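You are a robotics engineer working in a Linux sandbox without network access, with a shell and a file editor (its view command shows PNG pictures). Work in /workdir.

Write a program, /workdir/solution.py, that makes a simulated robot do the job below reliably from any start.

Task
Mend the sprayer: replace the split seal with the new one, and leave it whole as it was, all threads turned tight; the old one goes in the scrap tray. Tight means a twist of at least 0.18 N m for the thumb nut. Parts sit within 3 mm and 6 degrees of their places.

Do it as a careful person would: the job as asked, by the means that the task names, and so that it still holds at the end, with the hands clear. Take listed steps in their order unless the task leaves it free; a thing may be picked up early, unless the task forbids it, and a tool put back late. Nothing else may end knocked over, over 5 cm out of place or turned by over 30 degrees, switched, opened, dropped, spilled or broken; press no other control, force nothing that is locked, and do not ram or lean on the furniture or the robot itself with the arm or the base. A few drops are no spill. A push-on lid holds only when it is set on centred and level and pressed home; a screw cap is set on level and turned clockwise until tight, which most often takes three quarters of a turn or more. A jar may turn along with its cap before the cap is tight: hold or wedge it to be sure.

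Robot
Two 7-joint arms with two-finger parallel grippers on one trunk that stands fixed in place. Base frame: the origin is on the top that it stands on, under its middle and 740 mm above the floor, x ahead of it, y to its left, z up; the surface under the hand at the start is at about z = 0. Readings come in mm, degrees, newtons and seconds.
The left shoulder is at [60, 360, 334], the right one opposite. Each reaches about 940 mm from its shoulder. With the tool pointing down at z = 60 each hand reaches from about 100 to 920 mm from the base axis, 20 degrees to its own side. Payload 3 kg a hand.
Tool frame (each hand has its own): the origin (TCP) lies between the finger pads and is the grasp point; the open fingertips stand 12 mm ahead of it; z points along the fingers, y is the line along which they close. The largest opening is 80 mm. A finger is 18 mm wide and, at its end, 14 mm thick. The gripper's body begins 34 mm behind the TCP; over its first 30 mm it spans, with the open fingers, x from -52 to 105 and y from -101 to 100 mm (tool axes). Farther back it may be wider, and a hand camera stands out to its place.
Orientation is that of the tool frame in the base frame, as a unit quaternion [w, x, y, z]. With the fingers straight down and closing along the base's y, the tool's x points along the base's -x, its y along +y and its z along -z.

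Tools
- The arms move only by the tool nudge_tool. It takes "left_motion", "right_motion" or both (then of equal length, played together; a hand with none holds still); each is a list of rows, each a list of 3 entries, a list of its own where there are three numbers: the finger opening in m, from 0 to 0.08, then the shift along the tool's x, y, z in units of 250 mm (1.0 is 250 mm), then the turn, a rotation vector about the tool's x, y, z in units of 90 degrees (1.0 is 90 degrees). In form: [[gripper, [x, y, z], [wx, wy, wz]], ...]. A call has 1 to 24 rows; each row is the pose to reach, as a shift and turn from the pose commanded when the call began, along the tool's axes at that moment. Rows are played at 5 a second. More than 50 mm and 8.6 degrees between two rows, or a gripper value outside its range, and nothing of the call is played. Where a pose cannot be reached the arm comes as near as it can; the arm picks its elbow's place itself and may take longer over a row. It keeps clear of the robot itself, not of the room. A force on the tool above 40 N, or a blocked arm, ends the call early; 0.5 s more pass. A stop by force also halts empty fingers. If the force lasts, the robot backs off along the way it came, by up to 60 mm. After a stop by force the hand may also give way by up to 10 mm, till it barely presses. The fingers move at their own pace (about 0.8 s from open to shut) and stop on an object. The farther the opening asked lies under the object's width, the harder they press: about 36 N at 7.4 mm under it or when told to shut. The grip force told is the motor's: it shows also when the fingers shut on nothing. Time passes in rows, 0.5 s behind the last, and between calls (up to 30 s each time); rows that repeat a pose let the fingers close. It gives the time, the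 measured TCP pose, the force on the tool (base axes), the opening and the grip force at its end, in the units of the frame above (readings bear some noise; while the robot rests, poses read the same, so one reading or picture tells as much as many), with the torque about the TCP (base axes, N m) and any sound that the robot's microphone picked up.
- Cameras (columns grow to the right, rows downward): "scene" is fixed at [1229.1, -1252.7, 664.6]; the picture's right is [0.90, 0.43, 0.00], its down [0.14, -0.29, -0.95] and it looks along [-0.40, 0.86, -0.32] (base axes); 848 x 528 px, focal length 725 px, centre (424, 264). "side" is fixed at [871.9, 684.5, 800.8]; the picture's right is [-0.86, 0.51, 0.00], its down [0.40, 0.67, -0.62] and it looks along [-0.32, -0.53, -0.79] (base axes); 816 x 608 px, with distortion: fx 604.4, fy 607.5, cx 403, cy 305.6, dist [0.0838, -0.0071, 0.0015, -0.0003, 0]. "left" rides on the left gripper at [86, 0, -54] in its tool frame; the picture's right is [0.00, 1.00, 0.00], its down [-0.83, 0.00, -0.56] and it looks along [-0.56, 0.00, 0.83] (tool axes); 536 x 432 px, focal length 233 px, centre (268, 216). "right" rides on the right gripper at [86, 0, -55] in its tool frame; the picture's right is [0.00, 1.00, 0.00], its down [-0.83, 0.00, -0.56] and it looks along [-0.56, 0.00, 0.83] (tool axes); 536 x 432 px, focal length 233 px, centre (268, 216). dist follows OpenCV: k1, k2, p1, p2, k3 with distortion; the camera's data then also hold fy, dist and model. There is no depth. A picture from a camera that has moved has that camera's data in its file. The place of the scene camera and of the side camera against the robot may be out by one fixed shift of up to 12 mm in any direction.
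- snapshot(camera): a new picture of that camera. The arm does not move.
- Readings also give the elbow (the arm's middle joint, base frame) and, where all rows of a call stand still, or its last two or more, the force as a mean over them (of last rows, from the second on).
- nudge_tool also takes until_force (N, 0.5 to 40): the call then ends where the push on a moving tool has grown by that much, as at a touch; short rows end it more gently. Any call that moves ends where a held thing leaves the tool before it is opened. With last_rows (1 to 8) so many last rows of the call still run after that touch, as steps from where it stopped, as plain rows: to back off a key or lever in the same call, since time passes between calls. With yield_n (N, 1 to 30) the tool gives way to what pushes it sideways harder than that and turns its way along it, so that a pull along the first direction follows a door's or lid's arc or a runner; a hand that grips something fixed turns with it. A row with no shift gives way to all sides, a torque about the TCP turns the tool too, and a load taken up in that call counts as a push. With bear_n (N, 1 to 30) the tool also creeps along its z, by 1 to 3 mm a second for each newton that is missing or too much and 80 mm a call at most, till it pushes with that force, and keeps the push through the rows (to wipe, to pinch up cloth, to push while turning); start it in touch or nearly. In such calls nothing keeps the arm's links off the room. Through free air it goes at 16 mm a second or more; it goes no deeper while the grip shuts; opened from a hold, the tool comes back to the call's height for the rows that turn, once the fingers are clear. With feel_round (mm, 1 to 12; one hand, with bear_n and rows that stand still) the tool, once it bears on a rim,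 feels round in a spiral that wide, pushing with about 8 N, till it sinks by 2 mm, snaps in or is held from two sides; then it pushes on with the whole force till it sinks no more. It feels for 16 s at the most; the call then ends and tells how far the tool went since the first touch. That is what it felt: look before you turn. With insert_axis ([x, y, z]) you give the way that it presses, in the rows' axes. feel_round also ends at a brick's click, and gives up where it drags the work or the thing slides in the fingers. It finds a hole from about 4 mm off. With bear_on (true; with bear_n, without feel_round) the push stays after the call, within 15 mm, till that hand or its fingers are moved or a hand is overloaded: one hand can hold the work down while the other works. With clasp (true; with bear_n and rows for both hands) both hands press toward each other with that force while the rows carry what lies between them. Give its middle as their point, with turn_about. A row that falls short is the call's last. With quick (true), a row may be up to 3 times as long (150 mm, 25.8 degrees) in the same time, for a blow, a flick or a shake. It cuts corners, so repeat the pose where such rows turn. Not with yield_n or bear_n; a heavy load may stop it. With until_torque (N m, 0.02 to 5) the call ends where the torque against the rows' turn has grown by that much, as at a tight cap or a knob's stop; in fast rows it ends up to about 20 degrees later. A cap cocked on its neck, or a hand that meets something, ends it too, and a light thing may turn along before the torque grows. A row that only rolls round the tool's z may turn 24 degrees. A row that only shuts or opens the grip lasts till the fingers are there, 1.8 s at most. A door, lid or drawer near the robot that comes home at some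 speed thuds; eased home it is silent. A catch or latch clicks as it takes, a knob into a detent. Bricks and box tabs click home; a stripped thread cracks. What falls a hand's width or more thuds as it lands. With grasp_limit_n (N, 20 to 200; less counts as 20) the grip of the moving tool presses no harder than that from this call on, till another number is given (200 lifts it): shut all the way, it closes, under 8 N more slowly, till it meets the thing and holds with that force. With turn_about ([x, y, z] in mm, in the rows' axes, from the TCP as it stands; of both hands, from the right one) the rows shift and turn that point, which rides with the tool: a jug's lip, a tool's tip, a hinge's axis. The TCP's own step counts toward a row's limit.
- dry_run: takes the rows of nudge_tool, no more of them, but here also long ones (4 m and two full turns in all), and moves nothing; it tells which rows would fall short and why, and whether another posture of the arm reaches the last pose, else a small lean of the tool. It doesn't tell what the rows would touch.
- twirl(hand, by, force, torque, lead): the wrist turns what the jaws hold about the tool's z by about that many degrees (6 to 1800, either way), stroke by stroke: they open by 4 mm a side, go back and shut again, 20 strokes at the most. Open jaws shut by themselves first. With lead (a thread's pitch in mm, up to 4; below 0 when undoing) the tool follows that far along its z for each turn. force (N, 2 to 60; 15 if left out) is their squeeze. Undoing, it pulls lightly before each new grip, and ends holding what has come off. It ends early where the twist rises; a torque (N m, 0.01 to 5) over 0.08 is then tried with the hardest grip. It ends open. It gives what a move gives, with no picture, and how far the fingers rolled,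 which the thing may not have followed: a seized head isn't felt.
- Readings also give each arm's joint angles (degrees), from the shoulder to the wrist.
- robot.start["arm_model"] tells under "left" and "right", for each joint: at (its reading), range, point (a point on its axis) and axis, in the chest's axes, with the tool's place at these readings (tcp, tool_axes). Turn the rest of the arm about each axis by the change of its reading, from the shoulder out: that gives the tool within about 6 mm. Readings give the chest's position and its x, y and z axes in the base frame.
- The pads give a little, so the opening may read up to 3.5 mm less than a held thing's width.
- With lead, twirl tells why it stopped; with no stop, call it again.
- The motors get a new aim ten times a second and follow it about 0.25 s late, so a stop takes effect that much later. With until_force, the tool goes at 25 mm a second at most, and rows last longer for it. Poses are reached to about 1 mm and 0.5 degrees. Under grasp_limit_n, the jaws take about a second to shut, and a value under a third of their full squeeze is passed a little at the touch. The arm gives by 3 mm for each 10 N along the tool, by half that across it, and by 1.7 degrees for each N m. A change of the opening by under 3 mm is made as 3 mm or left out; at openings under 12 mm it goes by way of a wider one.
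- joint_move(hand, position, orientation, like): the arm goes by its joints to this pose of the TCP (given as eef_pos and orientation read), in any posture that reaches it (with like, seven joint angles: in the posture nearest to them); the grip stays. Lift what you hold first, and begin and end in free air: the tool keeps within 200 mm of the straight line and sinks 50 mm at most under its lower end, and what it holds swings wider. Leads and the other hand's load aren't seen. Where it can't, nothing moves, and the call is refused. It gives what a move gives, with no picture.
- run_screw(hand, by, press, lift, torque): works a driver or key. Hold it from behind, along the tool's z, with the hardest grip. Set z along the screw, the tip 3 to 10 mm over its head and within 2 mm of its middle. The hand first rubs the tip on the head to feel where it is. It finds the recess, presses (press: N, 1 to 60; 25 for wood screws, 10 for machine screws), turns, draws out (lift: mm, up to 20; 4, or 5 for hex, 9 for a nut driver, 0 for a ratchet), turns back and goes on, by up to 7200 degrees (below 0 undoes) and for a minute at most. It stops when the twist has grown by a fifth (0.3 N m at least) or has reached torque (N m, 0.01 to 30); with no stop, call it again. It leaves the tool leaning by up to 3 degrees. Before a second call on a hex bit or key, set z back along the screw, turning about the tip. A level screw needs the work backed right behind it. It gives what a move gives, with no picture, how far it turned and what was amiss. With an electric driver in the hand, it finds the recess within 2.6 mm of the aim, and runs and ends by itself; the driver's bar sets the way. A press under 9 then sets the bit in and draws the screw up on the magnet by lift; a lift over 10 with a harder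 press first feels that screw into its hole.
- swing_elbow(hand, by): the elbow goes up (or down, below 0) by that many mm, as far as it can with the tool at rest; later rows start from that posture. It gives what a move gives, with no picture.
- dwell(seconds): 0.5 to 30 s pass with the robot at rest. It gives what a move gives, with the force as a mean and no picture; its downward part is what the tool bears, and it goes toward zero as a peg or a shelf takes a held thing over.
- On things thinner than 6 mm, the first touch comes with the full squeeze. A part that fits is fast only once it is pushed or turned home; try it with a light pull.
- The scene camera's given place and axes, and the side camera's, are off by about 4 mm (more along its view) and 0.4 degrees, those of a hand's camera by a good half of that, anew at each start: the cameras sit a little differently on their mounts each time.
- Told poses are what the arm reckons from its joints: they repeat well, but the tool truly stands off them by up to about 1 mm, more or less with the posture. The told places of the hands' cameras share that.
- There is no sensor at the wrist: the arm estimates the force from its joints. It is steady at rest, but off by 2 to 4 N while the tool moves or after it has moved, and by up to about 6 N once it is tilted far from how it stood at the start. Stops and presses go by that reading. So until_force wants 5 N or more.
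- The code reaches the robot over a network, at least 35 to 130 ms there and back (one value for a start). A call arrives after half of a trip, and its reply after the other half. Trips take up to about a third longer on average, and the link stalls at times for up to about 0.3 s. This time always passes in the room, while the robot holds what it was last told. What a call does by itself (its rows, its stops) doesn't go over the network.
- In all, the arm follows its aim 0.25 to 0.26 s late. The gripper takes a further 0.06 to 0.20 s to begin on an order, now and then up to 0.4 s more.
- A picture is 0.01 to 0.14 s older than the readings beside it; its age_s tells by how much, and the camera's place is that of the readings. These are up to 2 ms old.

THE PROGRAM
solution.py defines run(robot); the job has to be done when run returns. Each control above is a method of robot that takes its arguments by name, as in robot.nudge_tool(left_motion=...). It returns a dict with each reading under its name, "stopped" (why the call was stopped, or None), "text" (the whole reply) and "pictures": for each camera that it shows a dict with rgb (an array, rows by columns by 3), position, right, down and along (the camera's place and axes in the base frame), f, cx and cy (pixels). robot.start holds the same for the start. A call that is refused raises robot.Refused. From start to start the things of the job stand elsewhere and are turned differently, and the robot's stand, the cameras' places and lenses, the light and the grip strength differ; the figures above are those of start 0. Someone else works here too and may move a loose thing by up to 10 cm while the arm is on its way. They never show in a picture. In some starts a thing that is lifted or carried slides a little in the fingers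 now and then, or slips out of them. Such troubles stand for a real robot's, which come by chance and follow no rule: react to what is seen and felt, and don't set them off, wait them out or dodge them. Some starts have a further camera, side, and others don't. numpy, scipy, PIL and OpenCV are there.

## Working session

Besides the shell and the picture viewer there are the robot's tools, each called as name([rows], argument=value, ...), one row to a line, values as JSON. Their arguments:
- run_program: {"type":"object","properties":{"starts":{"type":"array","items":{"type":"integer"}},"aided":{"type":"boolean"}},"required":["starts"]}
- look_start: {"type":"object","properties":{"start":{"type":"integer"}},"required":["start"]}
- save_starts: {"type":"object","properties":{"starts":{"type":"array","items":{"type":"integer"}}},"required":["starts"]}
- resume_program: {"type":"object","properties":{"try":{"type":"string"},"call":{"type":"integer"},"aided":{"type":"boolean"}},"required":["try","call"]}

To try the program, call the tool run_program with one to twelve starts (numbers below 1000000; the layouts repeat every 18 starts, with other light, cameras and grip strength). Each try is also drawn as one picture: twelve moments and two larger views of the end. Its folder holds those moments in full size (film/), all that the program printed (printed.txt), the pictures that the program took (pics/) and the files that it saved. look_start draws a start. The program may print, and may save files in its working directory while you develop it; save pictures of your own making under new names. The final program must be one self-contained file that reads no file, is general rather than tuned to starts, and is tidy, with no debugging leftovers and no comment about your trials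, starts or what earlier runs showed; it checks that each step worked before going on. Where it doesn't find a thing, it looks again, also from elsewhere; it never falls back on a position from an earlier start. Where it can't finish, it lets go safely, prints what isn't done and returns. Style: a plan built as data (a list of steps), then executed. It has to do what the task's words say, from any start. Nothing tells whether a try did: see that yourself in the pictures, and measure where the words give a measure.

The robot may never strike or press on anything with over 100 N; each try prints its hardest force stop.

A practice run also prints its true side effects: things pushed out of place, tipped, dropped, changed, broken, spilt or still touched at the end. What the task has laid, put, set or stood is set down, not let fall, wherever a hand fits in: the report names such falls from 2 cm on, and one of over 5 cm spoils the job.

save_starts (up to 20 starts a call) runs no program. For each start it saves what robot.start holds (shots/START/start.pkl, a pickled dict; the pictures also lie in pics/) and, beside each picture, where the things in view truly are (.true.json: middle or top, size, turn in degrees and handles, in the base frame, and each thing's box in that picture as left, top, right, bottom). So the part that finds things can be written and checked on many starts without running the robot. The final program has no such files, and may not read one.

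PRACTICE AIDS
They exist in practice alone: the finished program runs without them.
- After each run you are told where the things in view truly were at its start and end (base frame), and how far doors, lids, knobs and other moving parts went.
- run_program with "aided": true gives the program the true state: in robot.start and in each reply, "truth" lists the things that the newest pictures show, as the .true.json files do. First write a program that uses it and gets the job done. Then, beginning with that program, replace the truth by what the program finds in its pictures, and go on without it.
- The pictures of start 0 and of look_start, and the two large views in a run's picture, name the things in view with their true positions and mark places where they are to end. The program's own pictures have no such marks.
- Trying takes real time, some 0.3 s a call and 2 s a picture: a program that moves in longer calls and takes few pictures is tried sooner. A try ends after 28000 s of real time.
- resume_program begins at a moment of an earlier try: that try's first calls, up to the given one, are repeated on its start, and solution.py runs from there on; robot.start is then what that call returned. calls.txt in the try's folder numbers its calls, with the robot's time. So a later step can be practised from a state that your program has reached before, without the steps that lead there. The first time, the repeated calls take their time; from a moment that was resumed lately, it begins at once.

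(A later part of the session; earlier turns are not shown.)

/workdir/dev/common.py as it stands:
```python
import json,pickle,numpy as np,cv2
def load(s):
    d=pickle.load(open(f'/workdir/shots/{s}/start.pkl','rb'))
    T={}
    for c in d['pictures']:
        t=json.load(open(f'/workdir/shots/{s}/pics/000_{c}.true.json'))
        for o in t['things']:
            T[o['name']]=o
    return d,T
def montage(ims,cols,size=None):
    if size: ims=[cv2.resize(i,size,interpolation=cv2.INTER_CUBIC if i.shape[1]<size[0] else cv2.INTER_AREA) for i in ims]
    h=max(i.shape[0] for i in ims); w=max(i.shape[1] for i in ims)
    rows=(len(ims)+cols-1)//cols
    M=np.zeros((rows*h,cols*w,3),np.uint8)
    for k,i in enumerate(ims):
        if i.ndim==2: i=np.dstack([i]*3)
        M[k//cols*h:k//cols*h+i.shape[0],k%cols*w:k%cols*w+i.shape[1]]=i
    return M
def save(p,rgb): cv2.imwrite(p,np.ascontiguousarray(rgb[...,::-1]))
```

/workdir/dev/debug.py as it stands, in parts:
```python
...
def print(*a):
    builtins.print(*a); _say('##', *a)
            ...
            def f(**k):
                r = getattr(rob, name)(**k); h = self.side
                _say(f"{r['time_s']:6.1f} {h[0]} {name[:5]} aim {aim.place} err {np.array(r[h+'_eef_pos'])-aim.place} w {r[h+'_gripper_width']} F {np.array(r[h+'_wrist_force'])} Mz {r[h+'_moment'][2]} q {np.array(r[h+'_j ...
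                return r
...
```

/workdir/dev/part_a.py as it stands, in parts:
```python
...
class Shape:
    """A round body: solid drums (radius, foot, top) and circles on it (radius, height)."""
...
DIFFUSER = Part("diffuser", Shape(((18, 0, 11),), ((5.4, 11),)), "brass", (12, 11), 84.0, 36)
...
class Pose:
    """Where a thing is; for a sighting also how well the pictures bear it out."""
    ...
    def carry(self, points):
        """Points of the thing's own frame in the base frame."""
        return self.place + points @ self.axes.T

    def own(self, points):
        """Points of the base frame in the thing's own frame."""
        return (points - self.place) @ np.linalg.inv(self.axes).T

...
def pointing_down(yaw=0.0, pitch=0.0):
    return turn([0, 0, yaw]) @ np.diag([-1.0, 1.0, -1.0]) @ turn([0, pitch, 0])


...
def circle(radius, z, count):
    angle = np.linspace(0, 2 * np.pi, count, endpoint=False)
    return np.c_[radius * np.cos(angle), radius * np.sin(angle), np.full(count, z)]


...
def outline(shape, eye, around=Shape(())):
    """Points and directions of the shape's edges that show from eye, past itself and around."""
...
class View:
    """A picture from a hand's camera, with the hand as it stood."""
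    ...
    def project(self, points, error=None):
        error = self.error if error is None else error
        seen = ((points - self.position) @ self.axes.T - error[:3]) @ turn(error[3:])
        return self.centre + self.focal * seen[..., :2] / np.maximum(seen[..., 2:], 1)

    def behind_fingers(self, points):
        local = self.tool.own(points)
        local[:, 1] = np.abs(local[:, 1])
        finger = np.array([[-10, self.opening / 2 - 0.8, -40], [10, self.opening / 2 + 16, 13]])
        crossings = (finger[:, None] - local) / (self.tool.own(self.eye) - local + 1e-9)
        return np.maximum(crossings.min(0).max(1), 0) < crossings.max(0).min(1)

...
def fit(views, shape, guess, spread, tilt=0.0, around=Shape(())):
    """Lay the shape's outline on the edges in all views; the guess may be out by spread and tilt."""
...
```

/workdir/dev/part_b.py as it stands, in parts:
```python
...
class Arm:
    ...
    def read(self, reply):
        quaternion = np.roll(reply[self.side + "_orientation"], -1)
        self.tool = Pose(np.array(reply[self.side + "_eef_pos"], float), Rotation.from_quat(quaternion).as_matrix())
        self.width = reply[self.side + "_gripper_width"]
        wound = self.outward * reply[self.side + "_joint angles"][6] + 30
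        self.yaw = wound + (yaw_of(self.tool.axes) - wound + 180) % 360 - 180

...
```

```bash
cd /workdir && python -c "
import sys; sys.path.insert(0,'dev')
from common import *
d,T=load(1)
for k,v in T.items(): print(k, {a:b for a,b in v.items() if a not in('name','box')})
print(d['arm_model']['left'])
" | cut -c1-400; sed -n 70,84p runs/012_start1/log.txt | cut -c1-200;  sed -n 84,146p runs/012_start1/log.txt | cut -c1-170
```

```text
spray valve {'centre': [528.0, -46.0, 63.0], 'size': [207.0, 120.0, 125.0], 'yaw': 90.0, 'tilt': 0, 'foot_top_z': [0.0, 125.0]}
new seal {'centre': [430.0, -336.0, 21.0], 'size': [45.0, 43.0, 9.0], 'yaw': 90.0, 'tilt': 0, 'foot_top_z': [16.0, 25.0]}
brass diffuser {'centre': [528.0, -13.0, 89.0], 'size': [36.0, 34.0, 11.0], 'yaw': 90.0, 'tilt': 0, 'foot_top_z': [84.0, 95.0]}
rubber bumper {'centre': [528.0, -13.0, 101.0], 'size': [58.0, 58.0, 13.0], 'yaw': 90.0, 'tilt': 0, 'foot_top_z': [95.0, 108.0]}
spray face {'centre': [528.0, -13.0, 110.0], 'size': [42.0, 40.0, 17.0], 'yaw': 90.0, 'tilt': 0, 'foot_top_z': [102.0, 119.0]}
thumb nut {'centre': [528.0, -13.0, 126.0], 'size': [27.0, 27.0, 15.0], 'yaw': 90.0, 'tilt': 0, 'foot_top_z': [119.0, 134.0]}
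split seal {'centre': [528.0, -13.0, 80.0], 'size': [45.0, 43.0, 9.0], 'yaw': 90.0, 'tilt': 0, 'foot_top_z': [75.0, 84.0]}
spray scrap {'top': [588.0, 260.0, 4.0], 'size': [124.0, 164.0], 'yaw': 90.0}
scrap tray {'centre': [588.0, 260.0, 14.0], 'size': [130.0, 170.0, 28.0], 'yaw': 90.0, 'tilt': 0, 'foot_top_z': [0.0, 28.0]}
white parts board {'centre': [530.0, -337.0, 8.0], 'size': [200.0, 300.0, 16.0], 'yaw': 90.0, 'tilt': 0, 'foot_top_z': [0.0, 16.0]}
sprayer leaflet {'centre': [223.0, 22.0, 133.0], 'size': [420.0, 193.0, 265.0], 'yaw': 88.0, 'tilt': 0, 'foot_top_z': [0.0, 265.0]}
{'at': [-0.01, -13.6, 17.05, 140.08, 4.94, 53.06, 13.63], 'range': [[-164.0, 164.0], [-99.0, 99.0], [-164.0, 164.0], [6.0, 174.0], [-164.0, 164.0], [-33.0, 179.0], [-209.0, 119.0]], 'point': [[60.0, 360.0, 0.0], [60.0, 360.0, 0.0], [-14.3, 360.0, 307.2], [62.4, 335.8, 325.7], [407.0, 245.0, 160.5], [407.0, 245.0, 160.5], [492.5, 224.3, 53.5]], 'axis': [[0.0, 0.0, -1.0], [-0.0001, 1.0, 0.0], [0.235
      fit calibrate n1 r17.6 [526.9 -14.7   0. ] -> [526.9 -14.2  -0.3] tilt 0.0 q 0.85
      fit calibrate n1 r17.6 [526.9 -14.7   0. ] -> [527.5 -14.7  -0.6] tilt 0.0 q 0.83
      fit calibrate n1 r17.6 [526.9 -14.7   0. ] -> [528.5 -14.6  -0.7] tilt 0.0 q 0.78
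      fit calibrate n1 r17.6 [526.9 -14.7   0. ] -> [529.1 -13.4  -0.3] tilt 0.0 q 0.82
      camera [1.43, 0.75, 0.57, -0.01, -0.07, -0.05]
      fit calibrate n6 r17.6 [526.9 -14.7   0. ] -> [527.6 -13.4   0. ] tilt 0.0 q 0.82
      fit calibrate n1 r17.6 [527.6 -13.4   0. ] -> [527.5 -13.4  -0.4] tilt 0.0 q 0.90
      fit calibrate n1 r17.6 [527.6 -13.4   0. ] -> [528.  -14.   -0.8] tilt 0.0 q 0.76
      fit calibrate n1 r17.6 [527.6 -13.4   0. ] -> [527.9 -13.   -0.4] tilt 0.0 q 0.85
      fit calibrate n1 r17.6 [527.6 -13.4   0. ] -> [528.4 -13.4  -0.5] tilt 0.0 q 0.83
      fit calibrate n1 r17.6 [527.6 -13.4   0. ] -> [527.9 -13.2  -0.7] tilt 0.0 q 0.78
      fit calibrate n1 r17.6 [527.6 -13.4   0. ] -> [527.5 -13.2  -0.3] tilt 0.0 q 0.83
      camera [1.46, 0.77, 0.58, 0.0, -0.08, -0.06]
      fit calibrate n6 r17.6 [527.6 -13.4   0. ] -> [527.6 -13.4   0. ] tilt 0.0 q 0.82
===== unscrew the thumb nut
===== unscrew the thumb nut
  59.5 l nudge aim [470. 480. 330.] err [ 0.3 -0.5  0. ] w 80.1 F [1.5 0.2 0.5] Mz -0.07 q [ 115.1 -135.3  -34.7]  
  62.9 r nudge aim [552.6 -13.4 165. ] err [-0.3  0.8 -0.7] w 80.1 F [-0.9  0.1 -0.2] Mz -0.12 q [16.2 19.7 42.6]  
      look 19 right tcp [552.3, -12.6, 164.3] yaw -0.11 pitch 0.0 w 80.1 err [1.585, 0.229, 3.285, -0.121, 0.01, 0.104]
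      fit find_stem n1 r17.6 [527.6 -13.4   0. ] -> [528.5 -12.8   0. ] tilt 0.0 q 0.82
  64.3 r nudge aim [528.5 -12.8 165. ] err [-0.1 -0.4 -0.1] w 44.1 F [-0.2  0.3 -1. ] Mz -0.07 q [16.5 20.4 43.5]  
  65.1 r nudge aim [528.5 -12.8 154. ] err [-0.6  0.4  0. ] w 44.1 F [ 0.1 -0.6 -2. ] Mz 0.13 q [16.9 20.  44. ]  
  67.1 r nudge aim [528.5 -12.8 133.3] err [-0.5  0.2  0.1] w 44.1 F [ 0.4  0.7 -0.3] Mz 0.01 q [17.5 19.2 44.9]  
      look 20 right tcp [528.0, -12.6, 133.4] yaw -0.11 pitch 0.0 w 44.1 err [1.585, 0.229, 3.285, -0.121, 0.01, 0.104]
      fit confirm n1 r13.1 [528.5 -12.8 119.3] -> [527.7 -12.6 119.3] tilt 0.0 q 0.60
      fit confirm n1 r13.1 [527.7 -12.6 119.3] -> [527.7 -12.6 119.3] tilt 0.0 q 0.60
 132.4 r twirl aim [528.3 -12.7 133.3] err [-0.9 -0.2  2.9] w 41.1 F [ 0.8  0.6 -0.2] Mz 0.03 q [  -5.8   43.3 -122.9] -900.0 
 178.0 r twirl aim [527.4 -12.9 136.2] err [-0.2 -0.3  7.9] w 26.1 F [ 0.1  0.5 -0.3] Mz 0.03 q [ -17.1   55.9 -197.1] -620.0 it has come off its thread and is still held
 179.2 r nudge aim [527.2 -13.2 144.1] err [ 0.1  0.2 -0.2] w 25.8 F [ 0.4  0.4 -0.2] Mz 0.03 q [ -16.9   55.9 -197.2]  
 180.0 r nudge aim [527.3 -13.  145.1] err [-0.4 -0.1  0.1] w 25.8 F [ 0.4  0.1 -1. ] Mz 0.05 q [ -17.1   56.1 -197.3]  
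 180.8 r nudge aim [527.2 -13.  165. ] err [-0.3  0.1  0.2] w 25.8 F [ 1.3  0.6 -1.3] Mz -0.05 q [ -18.8   58.4 -198.6]  
 185.8 r nudge aim [468.3 -12.9 165. ] err [-0.1 -0.4  0.1] w 25.8 F [-0.2  0.5 -2. ] Mz -0.14 q [  5.1  35.1 -46.8]  
 189.1 r nudge aim [433.5 -12.8 165. ] err [-0.2  0.4  0.2] w 25.8 F [ 0.9  0.9 -1.1] Mz 0.19 q [18.3 24.4 47.6]  
 191.3 r nudge aim [ 513.1 -291.1   61.8] err [-0.6 -0.9  0.4] w 25.8 F [ 0.4  0.  -1.3] Mz -0.1 q [-2.8  9.6 15.5]  
      look 21 right tcp [512.5, -292.0, 62.2] yaw 0.23 pitch 0.0 w 25.8 err [1.585, 0.229, 3.285, -0.121, 0.01, 0.104]
      fit check_load n1 r13.1 [ 512.8 -292.    48.4] -> [ 512.9 -291.8   48.4] tilt 0.5 q 0.67
      fit check_load n1 r13.1 [ 512.8 -292.    48.4] -> [ 515.  -291.8   46.2] tilt 0.5 q 0.68
      fit check_load n1 r13.1 [ 515.  -291.8   46.2] -> [ 515.1 -291.9   46.2] tilt 0.8 q 0.69
 193.5 r nudge aim [ 510.9 -291.3   31.1] err [-0.2  0.7  0.3] w 25.8 F [-0.4 -0.3 -1.5] Mz 0.16 q [-0.6  7.  17.6]  
 195.6 r nudge aim [ 510.9 -291.3   13. ] err [ 0.2  0.2 10.2] w 25.8 F [ 0.1  1.7 -1.3] Mz 0.17 q [-0.1  6.4 17.9]   as was asked; the commanded pose now lies on the row
 197.1 r nudge aim [ 511.1 -291.1   23.2] err [ 0.2 -0.1 -0.2] w 44.7 F [ 0.7  0.5 -2.4] Mz 0.22 q [-0.7  7.  17.3]  
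 198.6 r nudge aim [ 511.2 -291.1  165. ] err [-0.3  0.  -0.1] w 44.7 F [-1.1  1.4 -1.4] Mz -0.01 q [-5.6 14.2  8.7]  
      look 22 right tcp [510.9, -291.1, 164.9] yaw 0.34 pitch 0.0 w 44.7 err [1.585, 0.229, 3.285, -0.121, 0.01, 0.104]
      fit spot_part n1 r13.1 [ 508.3 -291.2    8. ] -> [ 510.5 -291.2    8.1] tilt 0.0 q 0.91
===== take off the spray face
 201.2 r nudge aim [553.5 -12.8 165. ] err [ 0.3  0.3 -1.2] w 44.7 F [-1.1  1.7 -1.6] Mz -0.01 q [15.3 20.6 43.1]  
      look 23 right tcp [553.8, -12.5, 163.8] yaw -0.34 pitch 0.0 w 44.7 err [1.585, 0.229, 3.285, -0.121, 0.01, 0.104]
      fit find_stem n1 r4.2 [528.5 -12.8   0. ] -> [528.2 -13.1   0. ] tilt 0.0 q 0.81
      fit find_stem n1 r4.2 [528.2 -13.1   0. ] -> [528.2 -13.    0. ] tilt 0.0 q 0.56
 202.7 r nudge aim [528.2 -13.  165. ] err [ 1.2 -0.9 -0.3] w 36.9 F [ 0.   0.1 -1.6] Mz 0.01 q [15.5 21.3 43.8]  
 203.7 r nudge aim [528.2 -13.  139.3] err [0.5 0.2 0.2] w 36.9 F [-1.4 -0.2 -0.3] Mz 0.15 q [16.4 20.3 44.9]  
 205.5 r nudge aim [528.2 -13.  122. ] err [ 0.   0.1 -0.7] w 36.9 F [-0.9 -0.4 -1.4] Mz 0.06 q [17.  19.5 45.7]  
      look 24 right tcp [528.2, -12.9, 121.3] yaw 0.00 pitch 0.0 w 36.9 err [1.585, 0.229, 3.285, -0.121, 0.01, 0.104]
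      fit confirm n1 r21 [528.2 -13.  102. ] -> [528.3 -12.6 102. ] tilt 0.0 q 0.60
      fit confirm n1 r21 [528.3 -12.6 102. ] -> [528.3 -12.6 102. ] tilt 0.0 q 0.59
 207.0 r nudge aim [528.2 -13.  121.8] err [-0.2 -0.  -0.4] w 18.3 F [-0.8  0.1 -0.9] Mz 0.01 q [17.  19.5 45.8]  
 208.6 r nudge aim [528.1 -12.9 150.7] err [-0.2 -0.2  0.6] w 18.3 F [ 0.2  1.5 -2.5] Mz -0.04 q [16.2 20.7 44.4]  
 209.4 r nudge aim [528. -13. 165.] err [ 0.4  0.3 -0.3] w 18.3 F [-0.5  0.8 -1.6] Mz 0.08 q [15.9 21.1 43.8]  
 210.6 r nudge aim [433.2 -13.  165. ] err [-0.7 -0.7 -0.4] w 18.3 F [ 0.4  0.4 -1.2] Mz 0.2 q [18.  24.6 47.8]  
 213.9 r nudge aim [ 513.2 -387.1   67.4] err [0.4 0.8 1.3] w 18.3 F [ 0.6  0.1 -1.4] Mz 0.08 q [-13.    8.3   1.9]  
      look 25 right tcp [513.6, -386.3, 68.7] yaw 0.00 pitch 0.0 w 18.3 err [1.585, 0.229, 3.285, -0.121, 0.01, 0.104]
      fit check_load n1 r21 [ 513.8 -386.3   49.3] -> [ 514.5 -386.    49.3] tilt 0.2 q 0.85
      fit check_load n1 r21 [ 513.8 -386.3   49.3] -> [ 515.2 -386.1   48.6] tilt 0.2 q 0.85
      fit check_load n1 r21 [ 515.2 -386.1   48.6] -> [ 515.  -386.1   48.3] tilt 1.6 q 0.84
 216.9 r nudge aim [ 512.5 -387.4   34.5] err [-0.  -0.3  0.2] w 18.3 F [ 0.8  0.5 -1.2] Mz 0.14 q [-11.5   6.1   3.3]  
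 218.6 r nudge aim [ 512.5 -387.4   16.4] err [-0.3 -0.2 10.9] w 18.3 F [ 1.7  0.2 -2. ] Mz 0.16 q [-11.    5.6   3.7]   as was asked; the commanded pose now lies on the 
 219.6 r nudge aim [ 512.2 -387.6   27.3] err [ 0.1  0.  -0.1] w 37.2 F [ 1.1  1.3 -1.1] Mz 0.18 q [-10.4   5.1   4.1]  
 221.0 r nudge aim [ 512.2 -387.6  165. ] err [0.3 0.6 0.7] w 37.2 F [ 0.6 -1.1 -1.9] Mz -0.05 q [-14.   10.6  -2.9]  
      look 26 right tcp [512.5, -387.0, 165.7] yaw 0.00 pitch 0.0 w 37.2 err [1.585, 0.229, 3.285, -0.121, 0.01, 0.104]
      fit spot_part n1 r21 [ 511.4 -387.1    8. ] -> [ 512.9 -387.6    6. ] tilt 0.0 q 0.75
      fit spot_part n1 r21 [ 478.4 -415.1    8. ] -> [ 478.6 -414.8    8.3] tilt 0.0 q 0.11
      fit spot_part n1 r21 [ 462.4 -377.1    8. ] -> [ 462.6 -377.6    8.2] tilt 0.0 q 0.10
      fit spot_part n1 r21 [ 544.4 -416.1    8. ] -> [ 543.6 -416.4    7. ] tilt 0.0 q 0.12
      fit spot_part n1 r21 [ 466.4 -371.1    8. ] -> [ 466.1 -371.     8. ] tilt 0.0 q 0.09
      fit spot_part n1 r21 [ 478.6 -414.8    8.3] -> [ 478.5 -414.1    8.1] tilt 0.4 q 0.10
      fit spot_part n1 r21 [ 462.6 -377.6    8.2] -> [ 462.7 -377.7    8.3] tilt 0.5 q 0.10
      fit spot_part n1 r21 [ 543.6 -416.4    7. ] -> [ 543.3 -416.4    6.9] tilt 1.9 q 0.12
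      fit spot_part n1 r21 [ 466.1 -371.     8. ] -> [ 466.1 -370.9    8. ] tilt 0.8 q 0.10
```

```bash
cd /workdir && sed -n 237,326p runs/012_start1/log.txt | cut -c1-190; sed -n 416,494p runs/012_start1/log.txt | cut -c1-250 | grep -v "fit\|look" | head -50
```

```text
===== put on the new seal
 300.3 l nudge aim [470. 480. 330.] err [-0.4 -0.2 -0.3] w 62.4 F [-0.4  0.  -0.5] Mz 0.01 q [ 106.5 -128.4  -40.1]  
 302.3 r nudge aim [ 455.4 -337.1  165. ] err [-0.3  0.5 -0.5] w 54.3 F [-1.   1.2 -1.5] Mz 0.11 q [-13.5  17.7  -0.1]  
      look 41 right tcp [455.1, -336.6, 164.5] yaw 0.11 pitch 0.0 w 54.3 err [1.585, 0.229, 3.285, -0.121, 0.01, 0.104]
      fit spot_part n1 r22.5 [ 431.9 -335.6    8. ] -> [ 431.3 -336.    12.8] tilt 0.0 q 0.97
      fit spot_part n1 r22.5 [ 421.9 -344.6    8. ] -> [ 423.7 -343.     7.9] tilt 0.0 q 0.54
      fit spot_part n1 r22.5 [ 423.7 -343.     7.9] -> [ 426.3 -340.6    8.2] tilt 5.4 q 0.55
 304.1 r nudge aim [ 431.3 -336.   165. ] err [-0.4 -0.3 -0.1] w 63.3 F [ 0.   1.1 -1.8] Mz 0.18 q [-12.3  17.3  -1.5]  
 305.5 r nudge aim [ 431.3 -336.    58.8] err [-0.4  0.3 -0.2] w 63.3 F [-0.7  0.5 -0.7] Mz 0.09 q [-12.4  12.8  13.3]  
      look 42 right tcp [430.9, -335.7, 58.6] yaw 0.23 pitch 0.0 w 63.3 err [1.585, 0.229, 3.285, -0.121, 0.01, 0.104]
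      fit confirm n2 r22.5 [ 431.3 -336.    12.8] -> [ 430.8 -336.    16. ] tilt 0.8 q 0.95
      fit confirm n1 r22.5 [ 430.8 -336.    16. ] -> [ 430.9 -336.    16. ] tilt 0.8 q 0.94
 306.6 r nudge aim [ 430.8 -336.    45. ] err [-0.3 -0.2 -0.1] w 63.3 F [ 0.9  1.7 -0.7] Mz 0.23 q [-10.    9.5  15.8]  
 308.2 r nudge aim [ 430.8 -336.    30. ] err [-0.3 -0.2 -0. ] w 63.3 F [-0.5  1.7 -1.4] Mz -0.02 q [-6.9  6.  17.7]  
      look 43 right tcp [430.5, -336.2, 30.0] yaw 0.11 pitch 0.0 w 63.3 err [1.585, 0.229, 3.285, -0.121, 0.01, 0.104]
      fit confirm n1 r22.5 [ 430.8 -336.    16. ] -> [ 431.1 -335.9   16. ] tilt 0.0 q 0.86
      fit confirm n1 r22.5 [ 431.1 -335.9   16. ] -> [ 431.1 -335.9   16. ] tilt 0.0 q 0.86
 310.4 r nudge aim [ 430.7 -336.    30. ] err [-0.2 -0.2 -0.1] w 42.9 F [-0.4  1.5 -1.3] Mz -0.01 q [-6.9  5.9 17.7]  
 311.6 r nudge aim [ 430.6 -336.1   65. ] err [-0.1 -0.1 -0.1] w 42.9 F [-0.4 -0.1 -1. ] Mz -0.1 q [-13.6  14.3  12.1]  
 314.1 r nudge aim [432.9 -13.7 165. ] err [ 0.8 -0.  -0.2] w 42.9 F [ 0.2  1.  -0.1] Mz 0.01 q [ 8.3 34.1 49.7]  
 315.5 r nudge aim [552.9 -13.7 165. ] err [ 0.2 -0.8 -0.7] w 42.9 F [ 1.1  0.8 -1.8] Mz 0.14 q [ 8.4 27.8 45.6]  
      look 44 right tcp [553.1, -14.5, 164.3] yaw 0.23 pitch 0.0 w 42.9 err [1.585, 0.229, 3.285, -0.121, 0.01, 0.104]
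      fit find_stem n1 r4.2 [527.9 -13.7   0. ] -> [528.6 -12.9   0. ] tilt 0.0 q 0.81
      fit find_stem n1 r4.2 [528.6 -12.9   0. ] -> [528.7 -12.9   0. ] tilt 0.0 q 0.73
      fit check_load n1 r22.5 [553.7 -14.5 150.4] -> [554.9 -14.4 150.4] tilt 0.0 q 0.80
      fit check_load n1 r22.5 [553.7 -14.5 150.4] -> [555.3 -14.3 150. ] tilt 0.0 q 0.80
      fit check_load n1 r22.5 [555.3 -14.3 150. ] -> [554.8 -14.4 150.4] tilt 0.7 q 0.78
 316.5 r nudge aim [526.9 -13.  153.2] err [-0.7  0.5  0.4] w 42.9 F [ 1.1  0.6 -1.6] Mz 0.21 q [ 9.1 28.1 47.4]  
 317.5 r nudge aim [526.9 -13.  144.2] err [ 0.  -0.3 -0.2] w 42.9 F [-0.3  0.  -0.7] Mz 0.09 q [ 9.4 27.6 47.8]  
 318.2 r nudge aim [526.9 -13.  142.2] err [ 0.  -0.4  0.6] w 42.9 F [-0.4  0.3 -0.9] Mz 0.11 q [ 9.5 27.5 47.9]  
 320.6 r nudge aim [526.9 -13.  130.2] err [ 0.6 -0.   0.1] w 42.9 F [ 0.5 -1.5 -1.7] Mz 0.05 q [10.1 26.7 48.6]  
 323.6 r nudge aim [526.9 -13.   93. ] err [0.6 0.4 9.7] w 42.9 F [ 0.8 -0.2 -2. ] Mz 0.0 q [11.6 24.7 50.1]   as was asked; the commanded pose now lies on the row's line, as far along as th
 324.6 r nudge aim [527.5 -12.6 102.7] err [-0.5  0.   0.9] w 63.0 F [-0.4  0.7 -1.6] Mz 0.03 q [11.6 24.8 50. ]  
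 325.6 r nudge aim [527.3 -12.6 165. ] err [-0.4  0.   0.2] w 63.0 F [ 0.9  0.1 -1.5] Mz 0.17 q [ 9.  28.3 46. ]  
 326.6 r nudge aim [528.7 -12.9 165. ] err [-0.6 -0.5  0.5] w 63.0 F [ 0.9  0.7 -0.7] Mz 0.12 q [ 9.3 27.9 46.4]  
      look 45 right tcp [528.1, -13.4, 165.5] yaw 0.11 pitch 0.0 w 63.0 err [1.585, 0.229, 3.285, -0.121, 0.01, 0.104]
 328.0 r nudge aim [588.7 -12.8 165. ] err [ 0.8 -0.2 -0.8] w 63.0 F [ 1.1  1.1 -0.9] Mz 0.16 q [ 9.7 25.4 43.6]  
      look 46 right tcp [589.5, -13.0, 164.2] yaw 0.11 pitch 0.0 w 63.0 err [1.585, 0.229, 3.285, -0.121, 0.01, 0.104]
      fit seen_on_stem n2 r22.5 [528.7 -12.9  75. ] -> [527.8 -12.6  74.8] tilt 0.0 q 0.83
      fit seen_on_stem n2 r22.5 [528.7 -12.9  81. ] -> [527.8 -12.6  75. ] tilt 0.0 q 0.83
      fit seen_on_stem n2 r22.5 [528.7 -12.9  87. ] -> [527.9 -12.5  84.3] tilt 0.0 q 0.38
      fit seen_on_stem n2 r22.5 [528.7 -12.9  93. ] -> [527.9 -12.9  90.2] tilt 0.0 q 0.25
      fit seen_on_stem n2 r22.5 [528.7 -12.9  99. ] -> [528.  -13.   97.1] tilt 0.0 q 0.16
      fit seen_on_stem n2 r22.5 [528.7 -12.9 105. ] -> [528.4 -13.1 106.2] tilt 0.0 q 0.09
      fit seen_on_stem n2 r22.5 [528.7 -12.9 111. ] -> [528.3 -13.  113.1] tilt 0.0 q 0.11
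      fit seen_on_stem n2 r22.5 [528.7 -12.9 117. ] -> [528.1 -13.3 114.3] tilt 0.0 q 0.10
      fit seen_on_stem n2 r22.5 [528.7 -12.9 123. ] -> [528.6 -13.6 123. ] tilt 0.0 q 0.05
===== put on the diffuser
 330.6 r nudge aim [ 627.6 -291.5  165. ] err [-0.5 -0.3 -0.1] w 63.0 F [ 1.1  0.8 -0.7] Mz 0.06 q [-14.6  21.8  13.8]  
      look 47 right tcp [627.1, -291.8, 164.9] yaw 0.11 pitch 0.0 w 63.0 err [1.585, 0.229, 3.285, -0.121, 0.01, 0.104]
      fit spot_part n1 r18 [ 600.6 -290.5    8. ] -> [ 602.  -291.5    7. ] tilt 0.0 q 0.94
 332.2 r nudge aim [ 602.  -291.5  165. ] err [-0.5  0.  -0.4] w 54.0 F [ 0.8  1.9 -1.6] Mz 0.09 q [-15.2  22.3  13.3]  
 333.8 r nudge aim [ 602.  -291.5   53. ] err [-0.6  0.6  0.3] w 54.0 F [-0.2  1.1 -1.1] Mz 0.09 q [-10.2  15.8  19.5]  
      look 48 right tcp [601.4, -290.9, 53.3] yaw 0.11 pitch 0.0 w 54.0 err [1.585, 0.229, 3.285, -0.121, 0.01, 0.104]
      fit confirm n2 r18 [ 602.  -291.5    7. ] -> [ 601.9 -291.6    8.1] tilt 1.0 q 0.90
      fit confirm n1 r18 [ 601.9 -291.6    8.1] -> [ 602.  -291.6    8.1] tilt 1.0 q 0.87
 334.8 r nudge aim [ 601.9 -291.6   39.1] err [0.2 0.1 0.1] w 54.0 F [-0.1  0.1 -0.9] Mz 0.08 q [-9.5 14.8 20.1]  
 336.6 r nudge aim [ 601.9 -291.6   22.1] err [-0.2  0.4  0.1] w 54.0 F [ 0.3  0.6 -1.8] Mz 0.31 q [-8.4 13.6 20.9]  
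      look 49 right tcp [601.7, -291.2, 22.2] yaw 0.00 pitch 0.0 w 54.0 err [1.585, 0.229, 3.285, -0.121, 0.01, 0.104]
      fit confirm n1 r18 [ 601.9 -291.6    8.1] -> [ 603.4 -291.     8.1] tilt 0.0 q 0.84
      fit confirm n1 r18 [ 603.4 -291.     8.1] -> [ 603.4 -291.     8.1] tilt 0.0 q 0.84
 338.3 r nudge aim [ 601.8 -291.4   22.1] err [-0.1  0.2  0.2] w 35.1 F [ 0.4  0.5 -2. ] Mz 0.3 q [-8.4 13.6 20.9]  
 339.5 r nudge aim [ 601.8 -291.3   57.2] err [-0.4  0.1 -0.3] w 35.1 F [ 1.6  0.7 -1.3] Mz -0.01 q [-10.1  15.8  19.1]  
 341.9 r nudge aim [433.7 -12.9 165. ] err [ 0.5 -0.2  0.8] w 35.1 F [ 0.2 -0.1 -2.4] Mz 0.07 q [12.2 30.2 48.9]  
 343.3 r nudge aim [553.7 -12.9 165. ] err [ 0.1 -1.  -0.4] w 35.1 F [ 0.8  1.7 -1.9] Mz 0.29 q [ 9.  27.1 45.4]  
      look 50 right tcp [553.8, -13.9, 164.6] yaw 0.00 pitch 0.0 w 35.1 err [1.585, 0.229, 3.285, -0.121, 0.01, 0.104]
      fit find_stem n1 r4.2 [528.7 -12.9   0. ] -> [527.9 -12.9   0. ] tilt 0.0 q 0.63
      fit find_stem n1 r4.2 [527.9 -12.9   0. ] -> [528.1 -12.7   0. ] tilt 0.0 q 0.68
      fit check_load n1 r18 [555.5 -13.9 150.4] -> [556.  -13.8 150.4] tilt 0.0 q 0.79
      fit check_load n1 r18 [555.5 -13.9 150.4] -> [556.6 -13.8 149.8] tilt 0.0 q 0.80
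      fit check_load n1 r18 [556.6 -13.8 149.8] -> [555.9 -13.8 150.3] tilt 0.9 q 0.82
 344.3 r nudge aim [526.  -12.8 153.5] err [0.3 0.1 0.2] w 35.1 F [ 0.3  1.1 -1.4] Mz -0.09 q [ 9.7 27.5 47.2]  
 345.3 r nudge aim [526.  -12.8 144.5] err [-0.1  0.1 -0.5] w 35.1 F [ 1.   0.5 -1.2] Mz 0.18 q [10.  27.  47.7]  
 346.1 r nudge aim [526.  -12.9 142.5] err [ 0.1  0.2 -0.1] w 35.1 F [ 1.1  0.1 -1. ] Mz 0.22 q [10.1 26.9 47.8]  
 348.3 r nudge aim [526.  -12.8 130.5] err [ 1.2 -0.3  1. ] w 35.1 F [ 4.4  0.7 -0.3] Mz 0.21 q [10.7 26.1 48.4]  
 351.1 r nudge aim [526.  -12.8  98.7] err [ 1.2 -0.2  0.4] w 35.1 F [ 4.4  1.9 -0.5] Mz 0.1 q [12.3 24.  50.1]  
 352.7 r nudge aim [526.4 -12.9  98.8] err [-0.9  0.  -0.4] w 54.3 F [ 0.5  0.3 -1.7] Mz 0.06 q [12.3 24.  50.1]  
 353.7 r nudge aim [526.1 -12.9 165. ] err [-0.9 -0.2 -0.2] w 54.3 F [-0.2  2.3 -2.4] Mz 0.0 q [ 9.8 27.5 46.3]  
 354.7 r nudge aim [528.1 -12.7 165. ] err [-0.8  0.2 -0.2] w 54.3 F [-0.6  0.5 -0.7] Mz 0.02 q [ 9.9 27.4 46.2]  
      look 51 right tcp [527.3, -12.5, 164.8] yaw 0.11 pitch 0.0 w 54.3 err [1.585, 0.229, 3.285, -0.121, 0.01, 0.104]
 356.0 r nudge aim [588.1 -12.6 165. ] err [-0.4 -0.2  0.2] w 54.3 F [0.8 0.9 0. ] Mz 0.22 q [10.3 24.9 43.4]  
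      look 52 right tcp [587.7, -12.8, 165.2] yaw 0.11 pitch 0.0 w 54.3 err [1.585, 0.229, 3.285, -0.121, 0.01, 0.104]
      fit seen_on_stem n2 r18 [528.1 -12.7  84. ] -> [528.  -13.1  83.6] tilt 0.0 q 0.85
      fit seen_on_stem n2 r18 [528.1 -12.7  90. ] -> [528. -13.  84.] tilt 0.0 q 0.85
      fit seen_on_stem n2 r18 [528.1 -12.7  96. ] -> [527.9 -12.9  94.6] tilt 0.0 q 0.43
      fit seen_on_stem n2 r18 [528.1 -12.7 102. ] -> [527.8 -12.8  97.1] tilt 0.0 q 0.39
      fit seen_on_stem n2 r18 [528.1 -12.7 108. ] -> [527.3 -12.2 106.2] tilt 0.0 q 0.25
      fit seen_on_stem n2 r18 [528.1 -12.7 114. ] -> [527.1 -11.9 111.2] tilt 0.0 q 0.20
      fit seen_on_stem n2 r18 [528.1 -12.7 120. ] -> [526.8 -13.8 117.7] tilt 0.0 q 0.14
      fit seen_on_stem n2 r18 [528.1 -12.7 126. ] -> [526.8 -12.8 125. ] tilt 0.0 q 0.13
===== screw the thumb nut tight
 415.5 r nudge aim [ 535.5 -291.2  165. ] err [-0.4 -0.2 -0.7] w 37.2 F [ 1.9  0.3 -1.9] Mz 0.19 q [-11.6  19.5  10. ]  
 417.4 r nudge aim [ 510.9 -291.3  165. ] err [-0.   0.1 -0.8] w 44.1 F [ 1.9  0.7 -1.3] Mz 0.21 q [-11.4  19.9   8.9]  
 418.8 r nudge aim [ 510.9 -291.3   54.2] err [-0.5 -0.1 -0. ] w 44.1 F [ 0.   0.4 -0.9] Mz 0.13 q [-10.2  15.7  21.1]  
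 419.8 r nudge aim [ 511.4 -291.    42.6] err [-0.8  0.8 -0.3] w 44.1 F [ 0.6  0.4 -0.7] Mz 0.17 q [-8.8 14.1 22.3]  
 421.8 r nudge aim [ 511.4 -291.    21.9] err [ 0.5 -0.2  0.1] w 44.1 F [ 0.9  1.1 -1.9] Mz 0.11 q [-6.7 11.4 23.9]  
 423.5 r nudge aim [ 511.5 -291.1   21.9] err [ 0.3  0.3 -0. ] w 25.8 F [ 1.5  0.1 -1.6] Mz -0.04 q [-5.8 10.6 24.6]  
 424.7 r nudge aim [ 511.6 -291.    56.9] err [ 0.2 -0.3 -0.2] w 25.8 F [-1.1  0.5 -1.3] Mz 0.23 q [-9.3 15.  21.3]  
 429.7 r nudge aim [439.4 -35.8 156. ] err [0.7 0.7 0.2] w 25.8 F [-0.4 -0.1 -0.6] Mz -0.03 q [ -22.9   61.9 -105. ]  
 430.7 r nudge aim [432.8 -12.6 165. ] err [-0.5  0.2 -0.2] w 25.8 F [-1.  -0.2 -0.9] Mz 0.07 q [ -22.5   64.6 -115.7]  
 431.9 r nudge aim [502.8 -12.6 165. ] err [ 0.8  0.2 -0.2] w 25.8 F [ 0.7  1.5 -1.8] Mz 0.02 q [ -17.3   56.9 -118.7]  
 433.2 r nudge aim [528.  -12.4 153.3] err [ 0.3 -0.7 -0.1] w 25.8 F [0.  0.9 0.1] Mz 0.3 q [ -14.7   53.5 -119.4]  
 434.2 r nudge aim [528.  -12.4 144.3] err [-0.2  0.2 -0.2] w 25.8 F [ 0.8 -0.2 -0.8] Mz 0.2 q [ -13.9   52.4 -118.5]  
 435.0 r nudge aim [528.  -12.4 141.3] err [-0.1  0.2  0.4] w 25.8 F [ 0.   0.3 -1.1] Mz 0.28 q [ -13.8   52.2 -118.3]  
 448.8 r nudge aim [527.9 -12.3 141.4] err [-1.3 -0.2 -3.9] w 25.8 F [-0.4 -1.2 -0.7] Mz 0.37 q [ -13.    51.3 -118.1]  ank and bears again, or is held from two sides; the commanded pose is now the measured one
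 456.7 r twirl aim [526.6 -12.5 137.5] err [ 0.2  0.1 -0.7] w 41.1 F [ 0.8 -0.2 -0.3] Mz 0.2 q [16.1 20.8 16.2] 150.0 
 458.0 r nudge aim [526.8 -12.4 136.8] err [ 0.  -0.1 -0.1] w 44.1 F [ 1.  -0.4 -0.6] Mz 0.2 q [15.7 21.1 15.6]  
 462.8 r nudge aim [527.6 -12.7 136.8] err [-0.5 -0.  -0.2] w 44.1 F [ 0.5  1.7 -0.5] Mz 0.01 q [  -8.5   46.3 -121.9]  
 471.5 r twirl aim [527.4 -12.7 136.7] err [-1.6 -0.1 -0.4] w 41.1 F [-0.3  0.  -0.8] Mz -0.08 q [19.2 17.6 14. ] 150.0 
 472.8 r nudge aim [525.8 -12.8 136.3] err [ 0.1 -0.1  0. ] w 44.1 F [-0.3  0.  -0.7] Mz -0.09 q [19.2 17.6 14. ]  
 477.4 r nudge aim [527.6 -12.7 136.3] err [0.5 0.5 0.1] w 44.1 F [ 0.5 -0.2 -0.6] Mz 0.27 q [  -5.5   43.1 -123.5]  
 486.5 r twirl aim [527.8 -12.5 136.3] err [-2.2 -0.5  0.3] w 40.8 F [ 0.8 -0.6 -0.7] Mz 0.14 q [19.8 17.  13.4] 150.0 
 487.3 r nudge aim [525.6 -13.  136.6] err [0.1 0.  0.2] w 44.7 F [ 0.5 -0.4 -1.5] Mz 0.07 q [19.7 17.  13.5]  
 491.9 r nudge aim [527.6 -12.7 136.7] err [ 0.2 -0.5 -0.5] w 44.7 F [ 0.6  0.8 -1. ] Mz -0.01 q [  -4.8   42.2 -123.7]  
 500.9 r twirl aim [527.7 -12.9 136.5] err [-2.2 -0.2  0.1] w 40.5 F [-0.8  1.5 -0.6] Mz -0.11 q [20.9 15.9 13.5] 150.0 
 502.2 r nudge aim [525.5 -13.1 136.6] err [ 0.1 -0.1 -0.1] w 44.7 F [-0.8  1.3 -1.3] Mz -0.1 q [20.5 16.2 12.9]  
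 506.9 r nudge aim [527.6 -12.7 136.6] err [-0.2  0.3 -1.1] w 44.7 F [-0.5  1.4 -0.5] Mz 0.1 q [  -4.2   41.6 -124.2]  
 515.6 r twirl aim [527.5 -12.6 136.2] err [-1.5 -0.2 -0.2] w 40.8 F [ 0.9 -0.2 -2.1] Mz 0.13 q [21.4 15.4 13.5] 150.0 
 516.9 r nudge aim [526.  -12.8 136. ] err [ 0.  -0.1 -0.1] w 45.0 F [-0.1  0.1 -0.6] Mz 0.12 q [21.1 15.7 12.9]  
 521.7 r nudge aim [527.6 -12.7 136. ] err [-0.2  0.1  0.4] w 45.0 F [ 0.7 -0.4 -0.8] Mz -0.08 q [  -3.8   41.2 -124.6]  
 530.2 r twirl aim [527.5 -12.6 136.1] err [-1.4 -0.2 -0.4] w 41.1 F [-0.2  0.6 -1.7] Mz 0.11 q [21.6 15.1 12.9] 150.0 
 531.5 r nudge aim [526.1 -12.8 135.7] err [ 0.   0.1 -0.1] w 44.1 F [ 0.4  0.5 -0.6] Mz 0.03 q [21.6 15.1 12.8]  
 536.2 r nudge aim [527.6 -12.7 135.7] err [ 0.4  0.2 -0.4] w 44.1 F [-1.2  0.2 -1.4] Mz 0.16 q [  -3.3   40.7 -124.5]  
 544.9 r twirl aim [527.7 -12.6 135.5] err [-2.1 -0.5 -0.4] w 41.1 F [ 1.7 -0.1  0.1] Mz -0.02 q [21.9 14.8 12.7] 150.0 
 546.2 r nudge aim [525.6 -13.1 135.1] err [ 0.   0.1 -0.1] w 44.1 F [ 0.  0. -1.] Mz -0.01 q [22.3 14.5 13.2]  
 551.0 r nudge aim [527.6 -12.7 135.1] err [ 0.2 -0.6  0.4] w 44.1 F [-0.3  1.2 -2.8] Mz 0.04 q [  -2.7   40.1 -124.8]  
 559.7 r twirl aim [527.7 -12.9 135.2] err [-1.6 -0.1 -0.3] w 40.8 F [-0.6 -0.3 -0.6] Mz 0.26 q [22.4 14.4 12.5] 150.0 
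 561.0 r nudge aim [526.1 -13.  134.9] err [ 0.  -0.1  0. ] w 45.0 F [-0.6 -0.3 -0.6] Mz 0.27 q [22.4 14.4 12.5]  
 565.6 r nudge aim [527.6 -12.7 134.9] err [ 0.   0.2 -0.1] w 45.0 F [-0.1 -0.2 -0.4] Mz 0.13 q [  -2.3   39.8 -124.6]  
 574.4 r twirl aim [527.6 -12.6 134.9] err [-1.4 -0.1 -0.3] w 40.8 F [-0.2  0.6 -0.3] Mz 0.25 q [22.9 13.9 13.5] 150.0 
 575.7 r nudge aim [526.2 -12.7 134.6] err [0. 0. 0.] w 44.7 F [-0.2  0.6 -0.2] Mz 0.25 q [22.9 13.9 13.5]  
 580.5 r nudge aim [527.6 -12.7 134.6] err [ 0.   0.7 -0.2] w 44.7 F [-0.2 -0.1 -0.3] Mz 0.13 q [  -2.6   40.  -125. ]  
 604.5 r twirl aim [527.6 -12.4 134.5] err [-0.9 -0.6 -0.7] w 39.6 F [-1.   0.7 -1.4] Mz 0.24 q [ 10.5  26.3 -54.3] 108.0 the twist at the wrist rose to the torque asked for
 605.8 r nudge aim [526.7 -13.  133.8] err [0.  0.1 0. ] w 44.7 F [-0.4  0.7 -1.9] Mz 0.22 q [ 10.8  26.  -53.7]  
 608.6 r nudge aim [527.6 -12.7 133.8] err [-0.2 -0.1  0.2] w 44.7 F [-0.6  0.5 -0.5] Mz 0.23 q [  -2.4   39.7 -124.7]  
 624.1 r twirl aim [527.5 -12.7 133.9] err [-0.1 -0.1  0.1] w 40.8 F [ 0.2  1.  -1.6] Mz 0.14 q [  3.6  33.5 -91.9] 33.0 the twist at the wrist rose to the torque asked for
 625.4 r nudge aim [527.4 -12.8 134. ] err [0. 0. 0.] w 44.7 F [ 0.1  0.9 -1.6] Mz 0.13 q [  3.6  33.4 -91.9]  
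 626.2 r nudge aim [527.4 -12.8 165. ] err [ 0.1 -0.1  0.4] w 44.7 F [-0.1 -0.7 -0.2] Mz 0.17 q [  1.9  35.6 -93.8]  
 627.2 r nudge aim [527.6 -12.7 165. ] err [-0.1 -0.2  0.2] w 44.7 F [-0.2 -0.7 -0.4] Mz 0.17 q [  1.9  35.6 -93.8]  
 628.5 r nudge aim [479.4  23.1 165. ] err [-0.1 -0.4  0.1] w 44.7 F [ 0.6  0.  -1.8] Mz -0.04 q [  5.5  37.4 -88. ]  
```

```bash
cd /workdir && cat > dev/rl.py <<'EOF'
# reload the views of a debug run
import sys,re,glob,json,cv2,numpy as np
sys.path.insert(0,'/workdir/dev')
from common import *
import importlib.util
def lib():
    src=open('/workdir/dev/part_a.py').read()+open('/workdir/dev/part_b.py').read()
    import types
    m=types.ModuleType('sol'); sys.modules['sol']=m; exec(compile(src,'sol','exec'),m.__dict__); return m
S=lib()
np.set_printoptions(suppress=True,linewidth=200,precision=2)
def looks(run):
    fs=sorted(f for f in glob.glob(f'/workdir/runs/{run}/pics/*.png') if not f.split('/')[-1].startswith('000_'))
    out={}
    for l in open(f'/workdir/runs/{run}/log.txt'):
        m=re.match(r'\s+look (\d+) (\w+) tcp (\[.*?\]) yaw (\S+) pitch (\S+) w (\S+) err (\[.*\])',l)
        if m: out[int(m[1])]=dict(side=m[2],tcp=eval(m[3]),yaw=float(m[4]),pitch=float(m[5]),w=float(m[6]),err=np.array(eval(m[7])))
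    off=len(fs)-len(out)
    for k in out: out[k]['file']=fs[k-1+max(off,0)]
    return out
def view(run,n,err=None,L=None):
    d=(L or looks(run))[n]; f=d['file']
    p=json.load(open(f[:-4]+'.json')); p['rgb']=np.ascontiguousarray(cv2.imread(f)[...,::-1])
    v=S.View(p,S.Pose(np.array(d['tcp']),S.pointing_down(d['yaw'],d['pitch'])),d['w'],d['err'] if err is None else err); v.rgb=p['rgb']; v.side=d['side']
    return v
def draw(v,shape,pose,Sc=4,half=70,around=None):
    P,_=S.outline(shape,pose.own(v.eye),around or S.Shape(())); P=pose.carry(P); P=P[~v.behind_fingers(P)]
    px=v.project(P)
    c=px.mean(0).astype(int); M=np.float32([[Sc,0,Sc*(half-c[0])],[0,Sc,Sc*(half-c[1])]])
    im=cv2.warpAffine(v.rgb,M,(2*half*Sc,2*half*Sc),flags=cv2.INTER_CUBIC)
    for p in px:
        q=Sc*(p+half-c); cv2.circle(im,(int(round(q[0])),int(round(q[1]))),1,(0,255,0),-1)
    return im
EOF
cat > dev/t6.py <<'EOF'
from rl import *
run='012_start1'
v=[view(run,n) for n in (47,48,49,50)]
D=S.DIFFUSER.shape
p=S.Pose(np.array([601.9,-291.6,8.1]))
ims=[draw(v[1],D,p,5,55),draw(v[2],D,p,5,55),draw(v[3],D,S.Pose(np.array([554.0,-13.8,150.4])),5,55)]
save('/workdir/out/a.png',montage(ims,3))
for k in range(3):
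    for sp in ((3,3,0),(3,3,5)):
        r=S.fit([v[k]],D,p,sp); print(k,sp,r.place,round(r.quality,2))
r=S.fit(v[:3],D,p,(3,3,5)); print(r.place,r.quality)
r=S.fit(v[1:3],D,p,(3,3,5)); print(r.place,r.quality)
EOF
cd dev && python t6.py
```

```text
0 (3, 3, 0) [ 601.64 -291.49    8.1 ] 0.94
0 (3, 3, 5) [ 602.16 -291.55    6.58] 0.94
1 (3, 3, 0) [ 602.77 -291.53    8.1 ] 0.87
1 (3, 3, 5) [ 603.64 -291.47    6.63] 0.89
2 (3, 3, 0) [ 603.37 -290.99    8.1 ] 0.84
2 (3, 3, 5) [ 604.21 -291.18    7.23] 0.84
[ 602.21 -291.22    8.19] 0.8608444201964279
[ 603.06 -291.36    7.76] 0.8441803869358515
```

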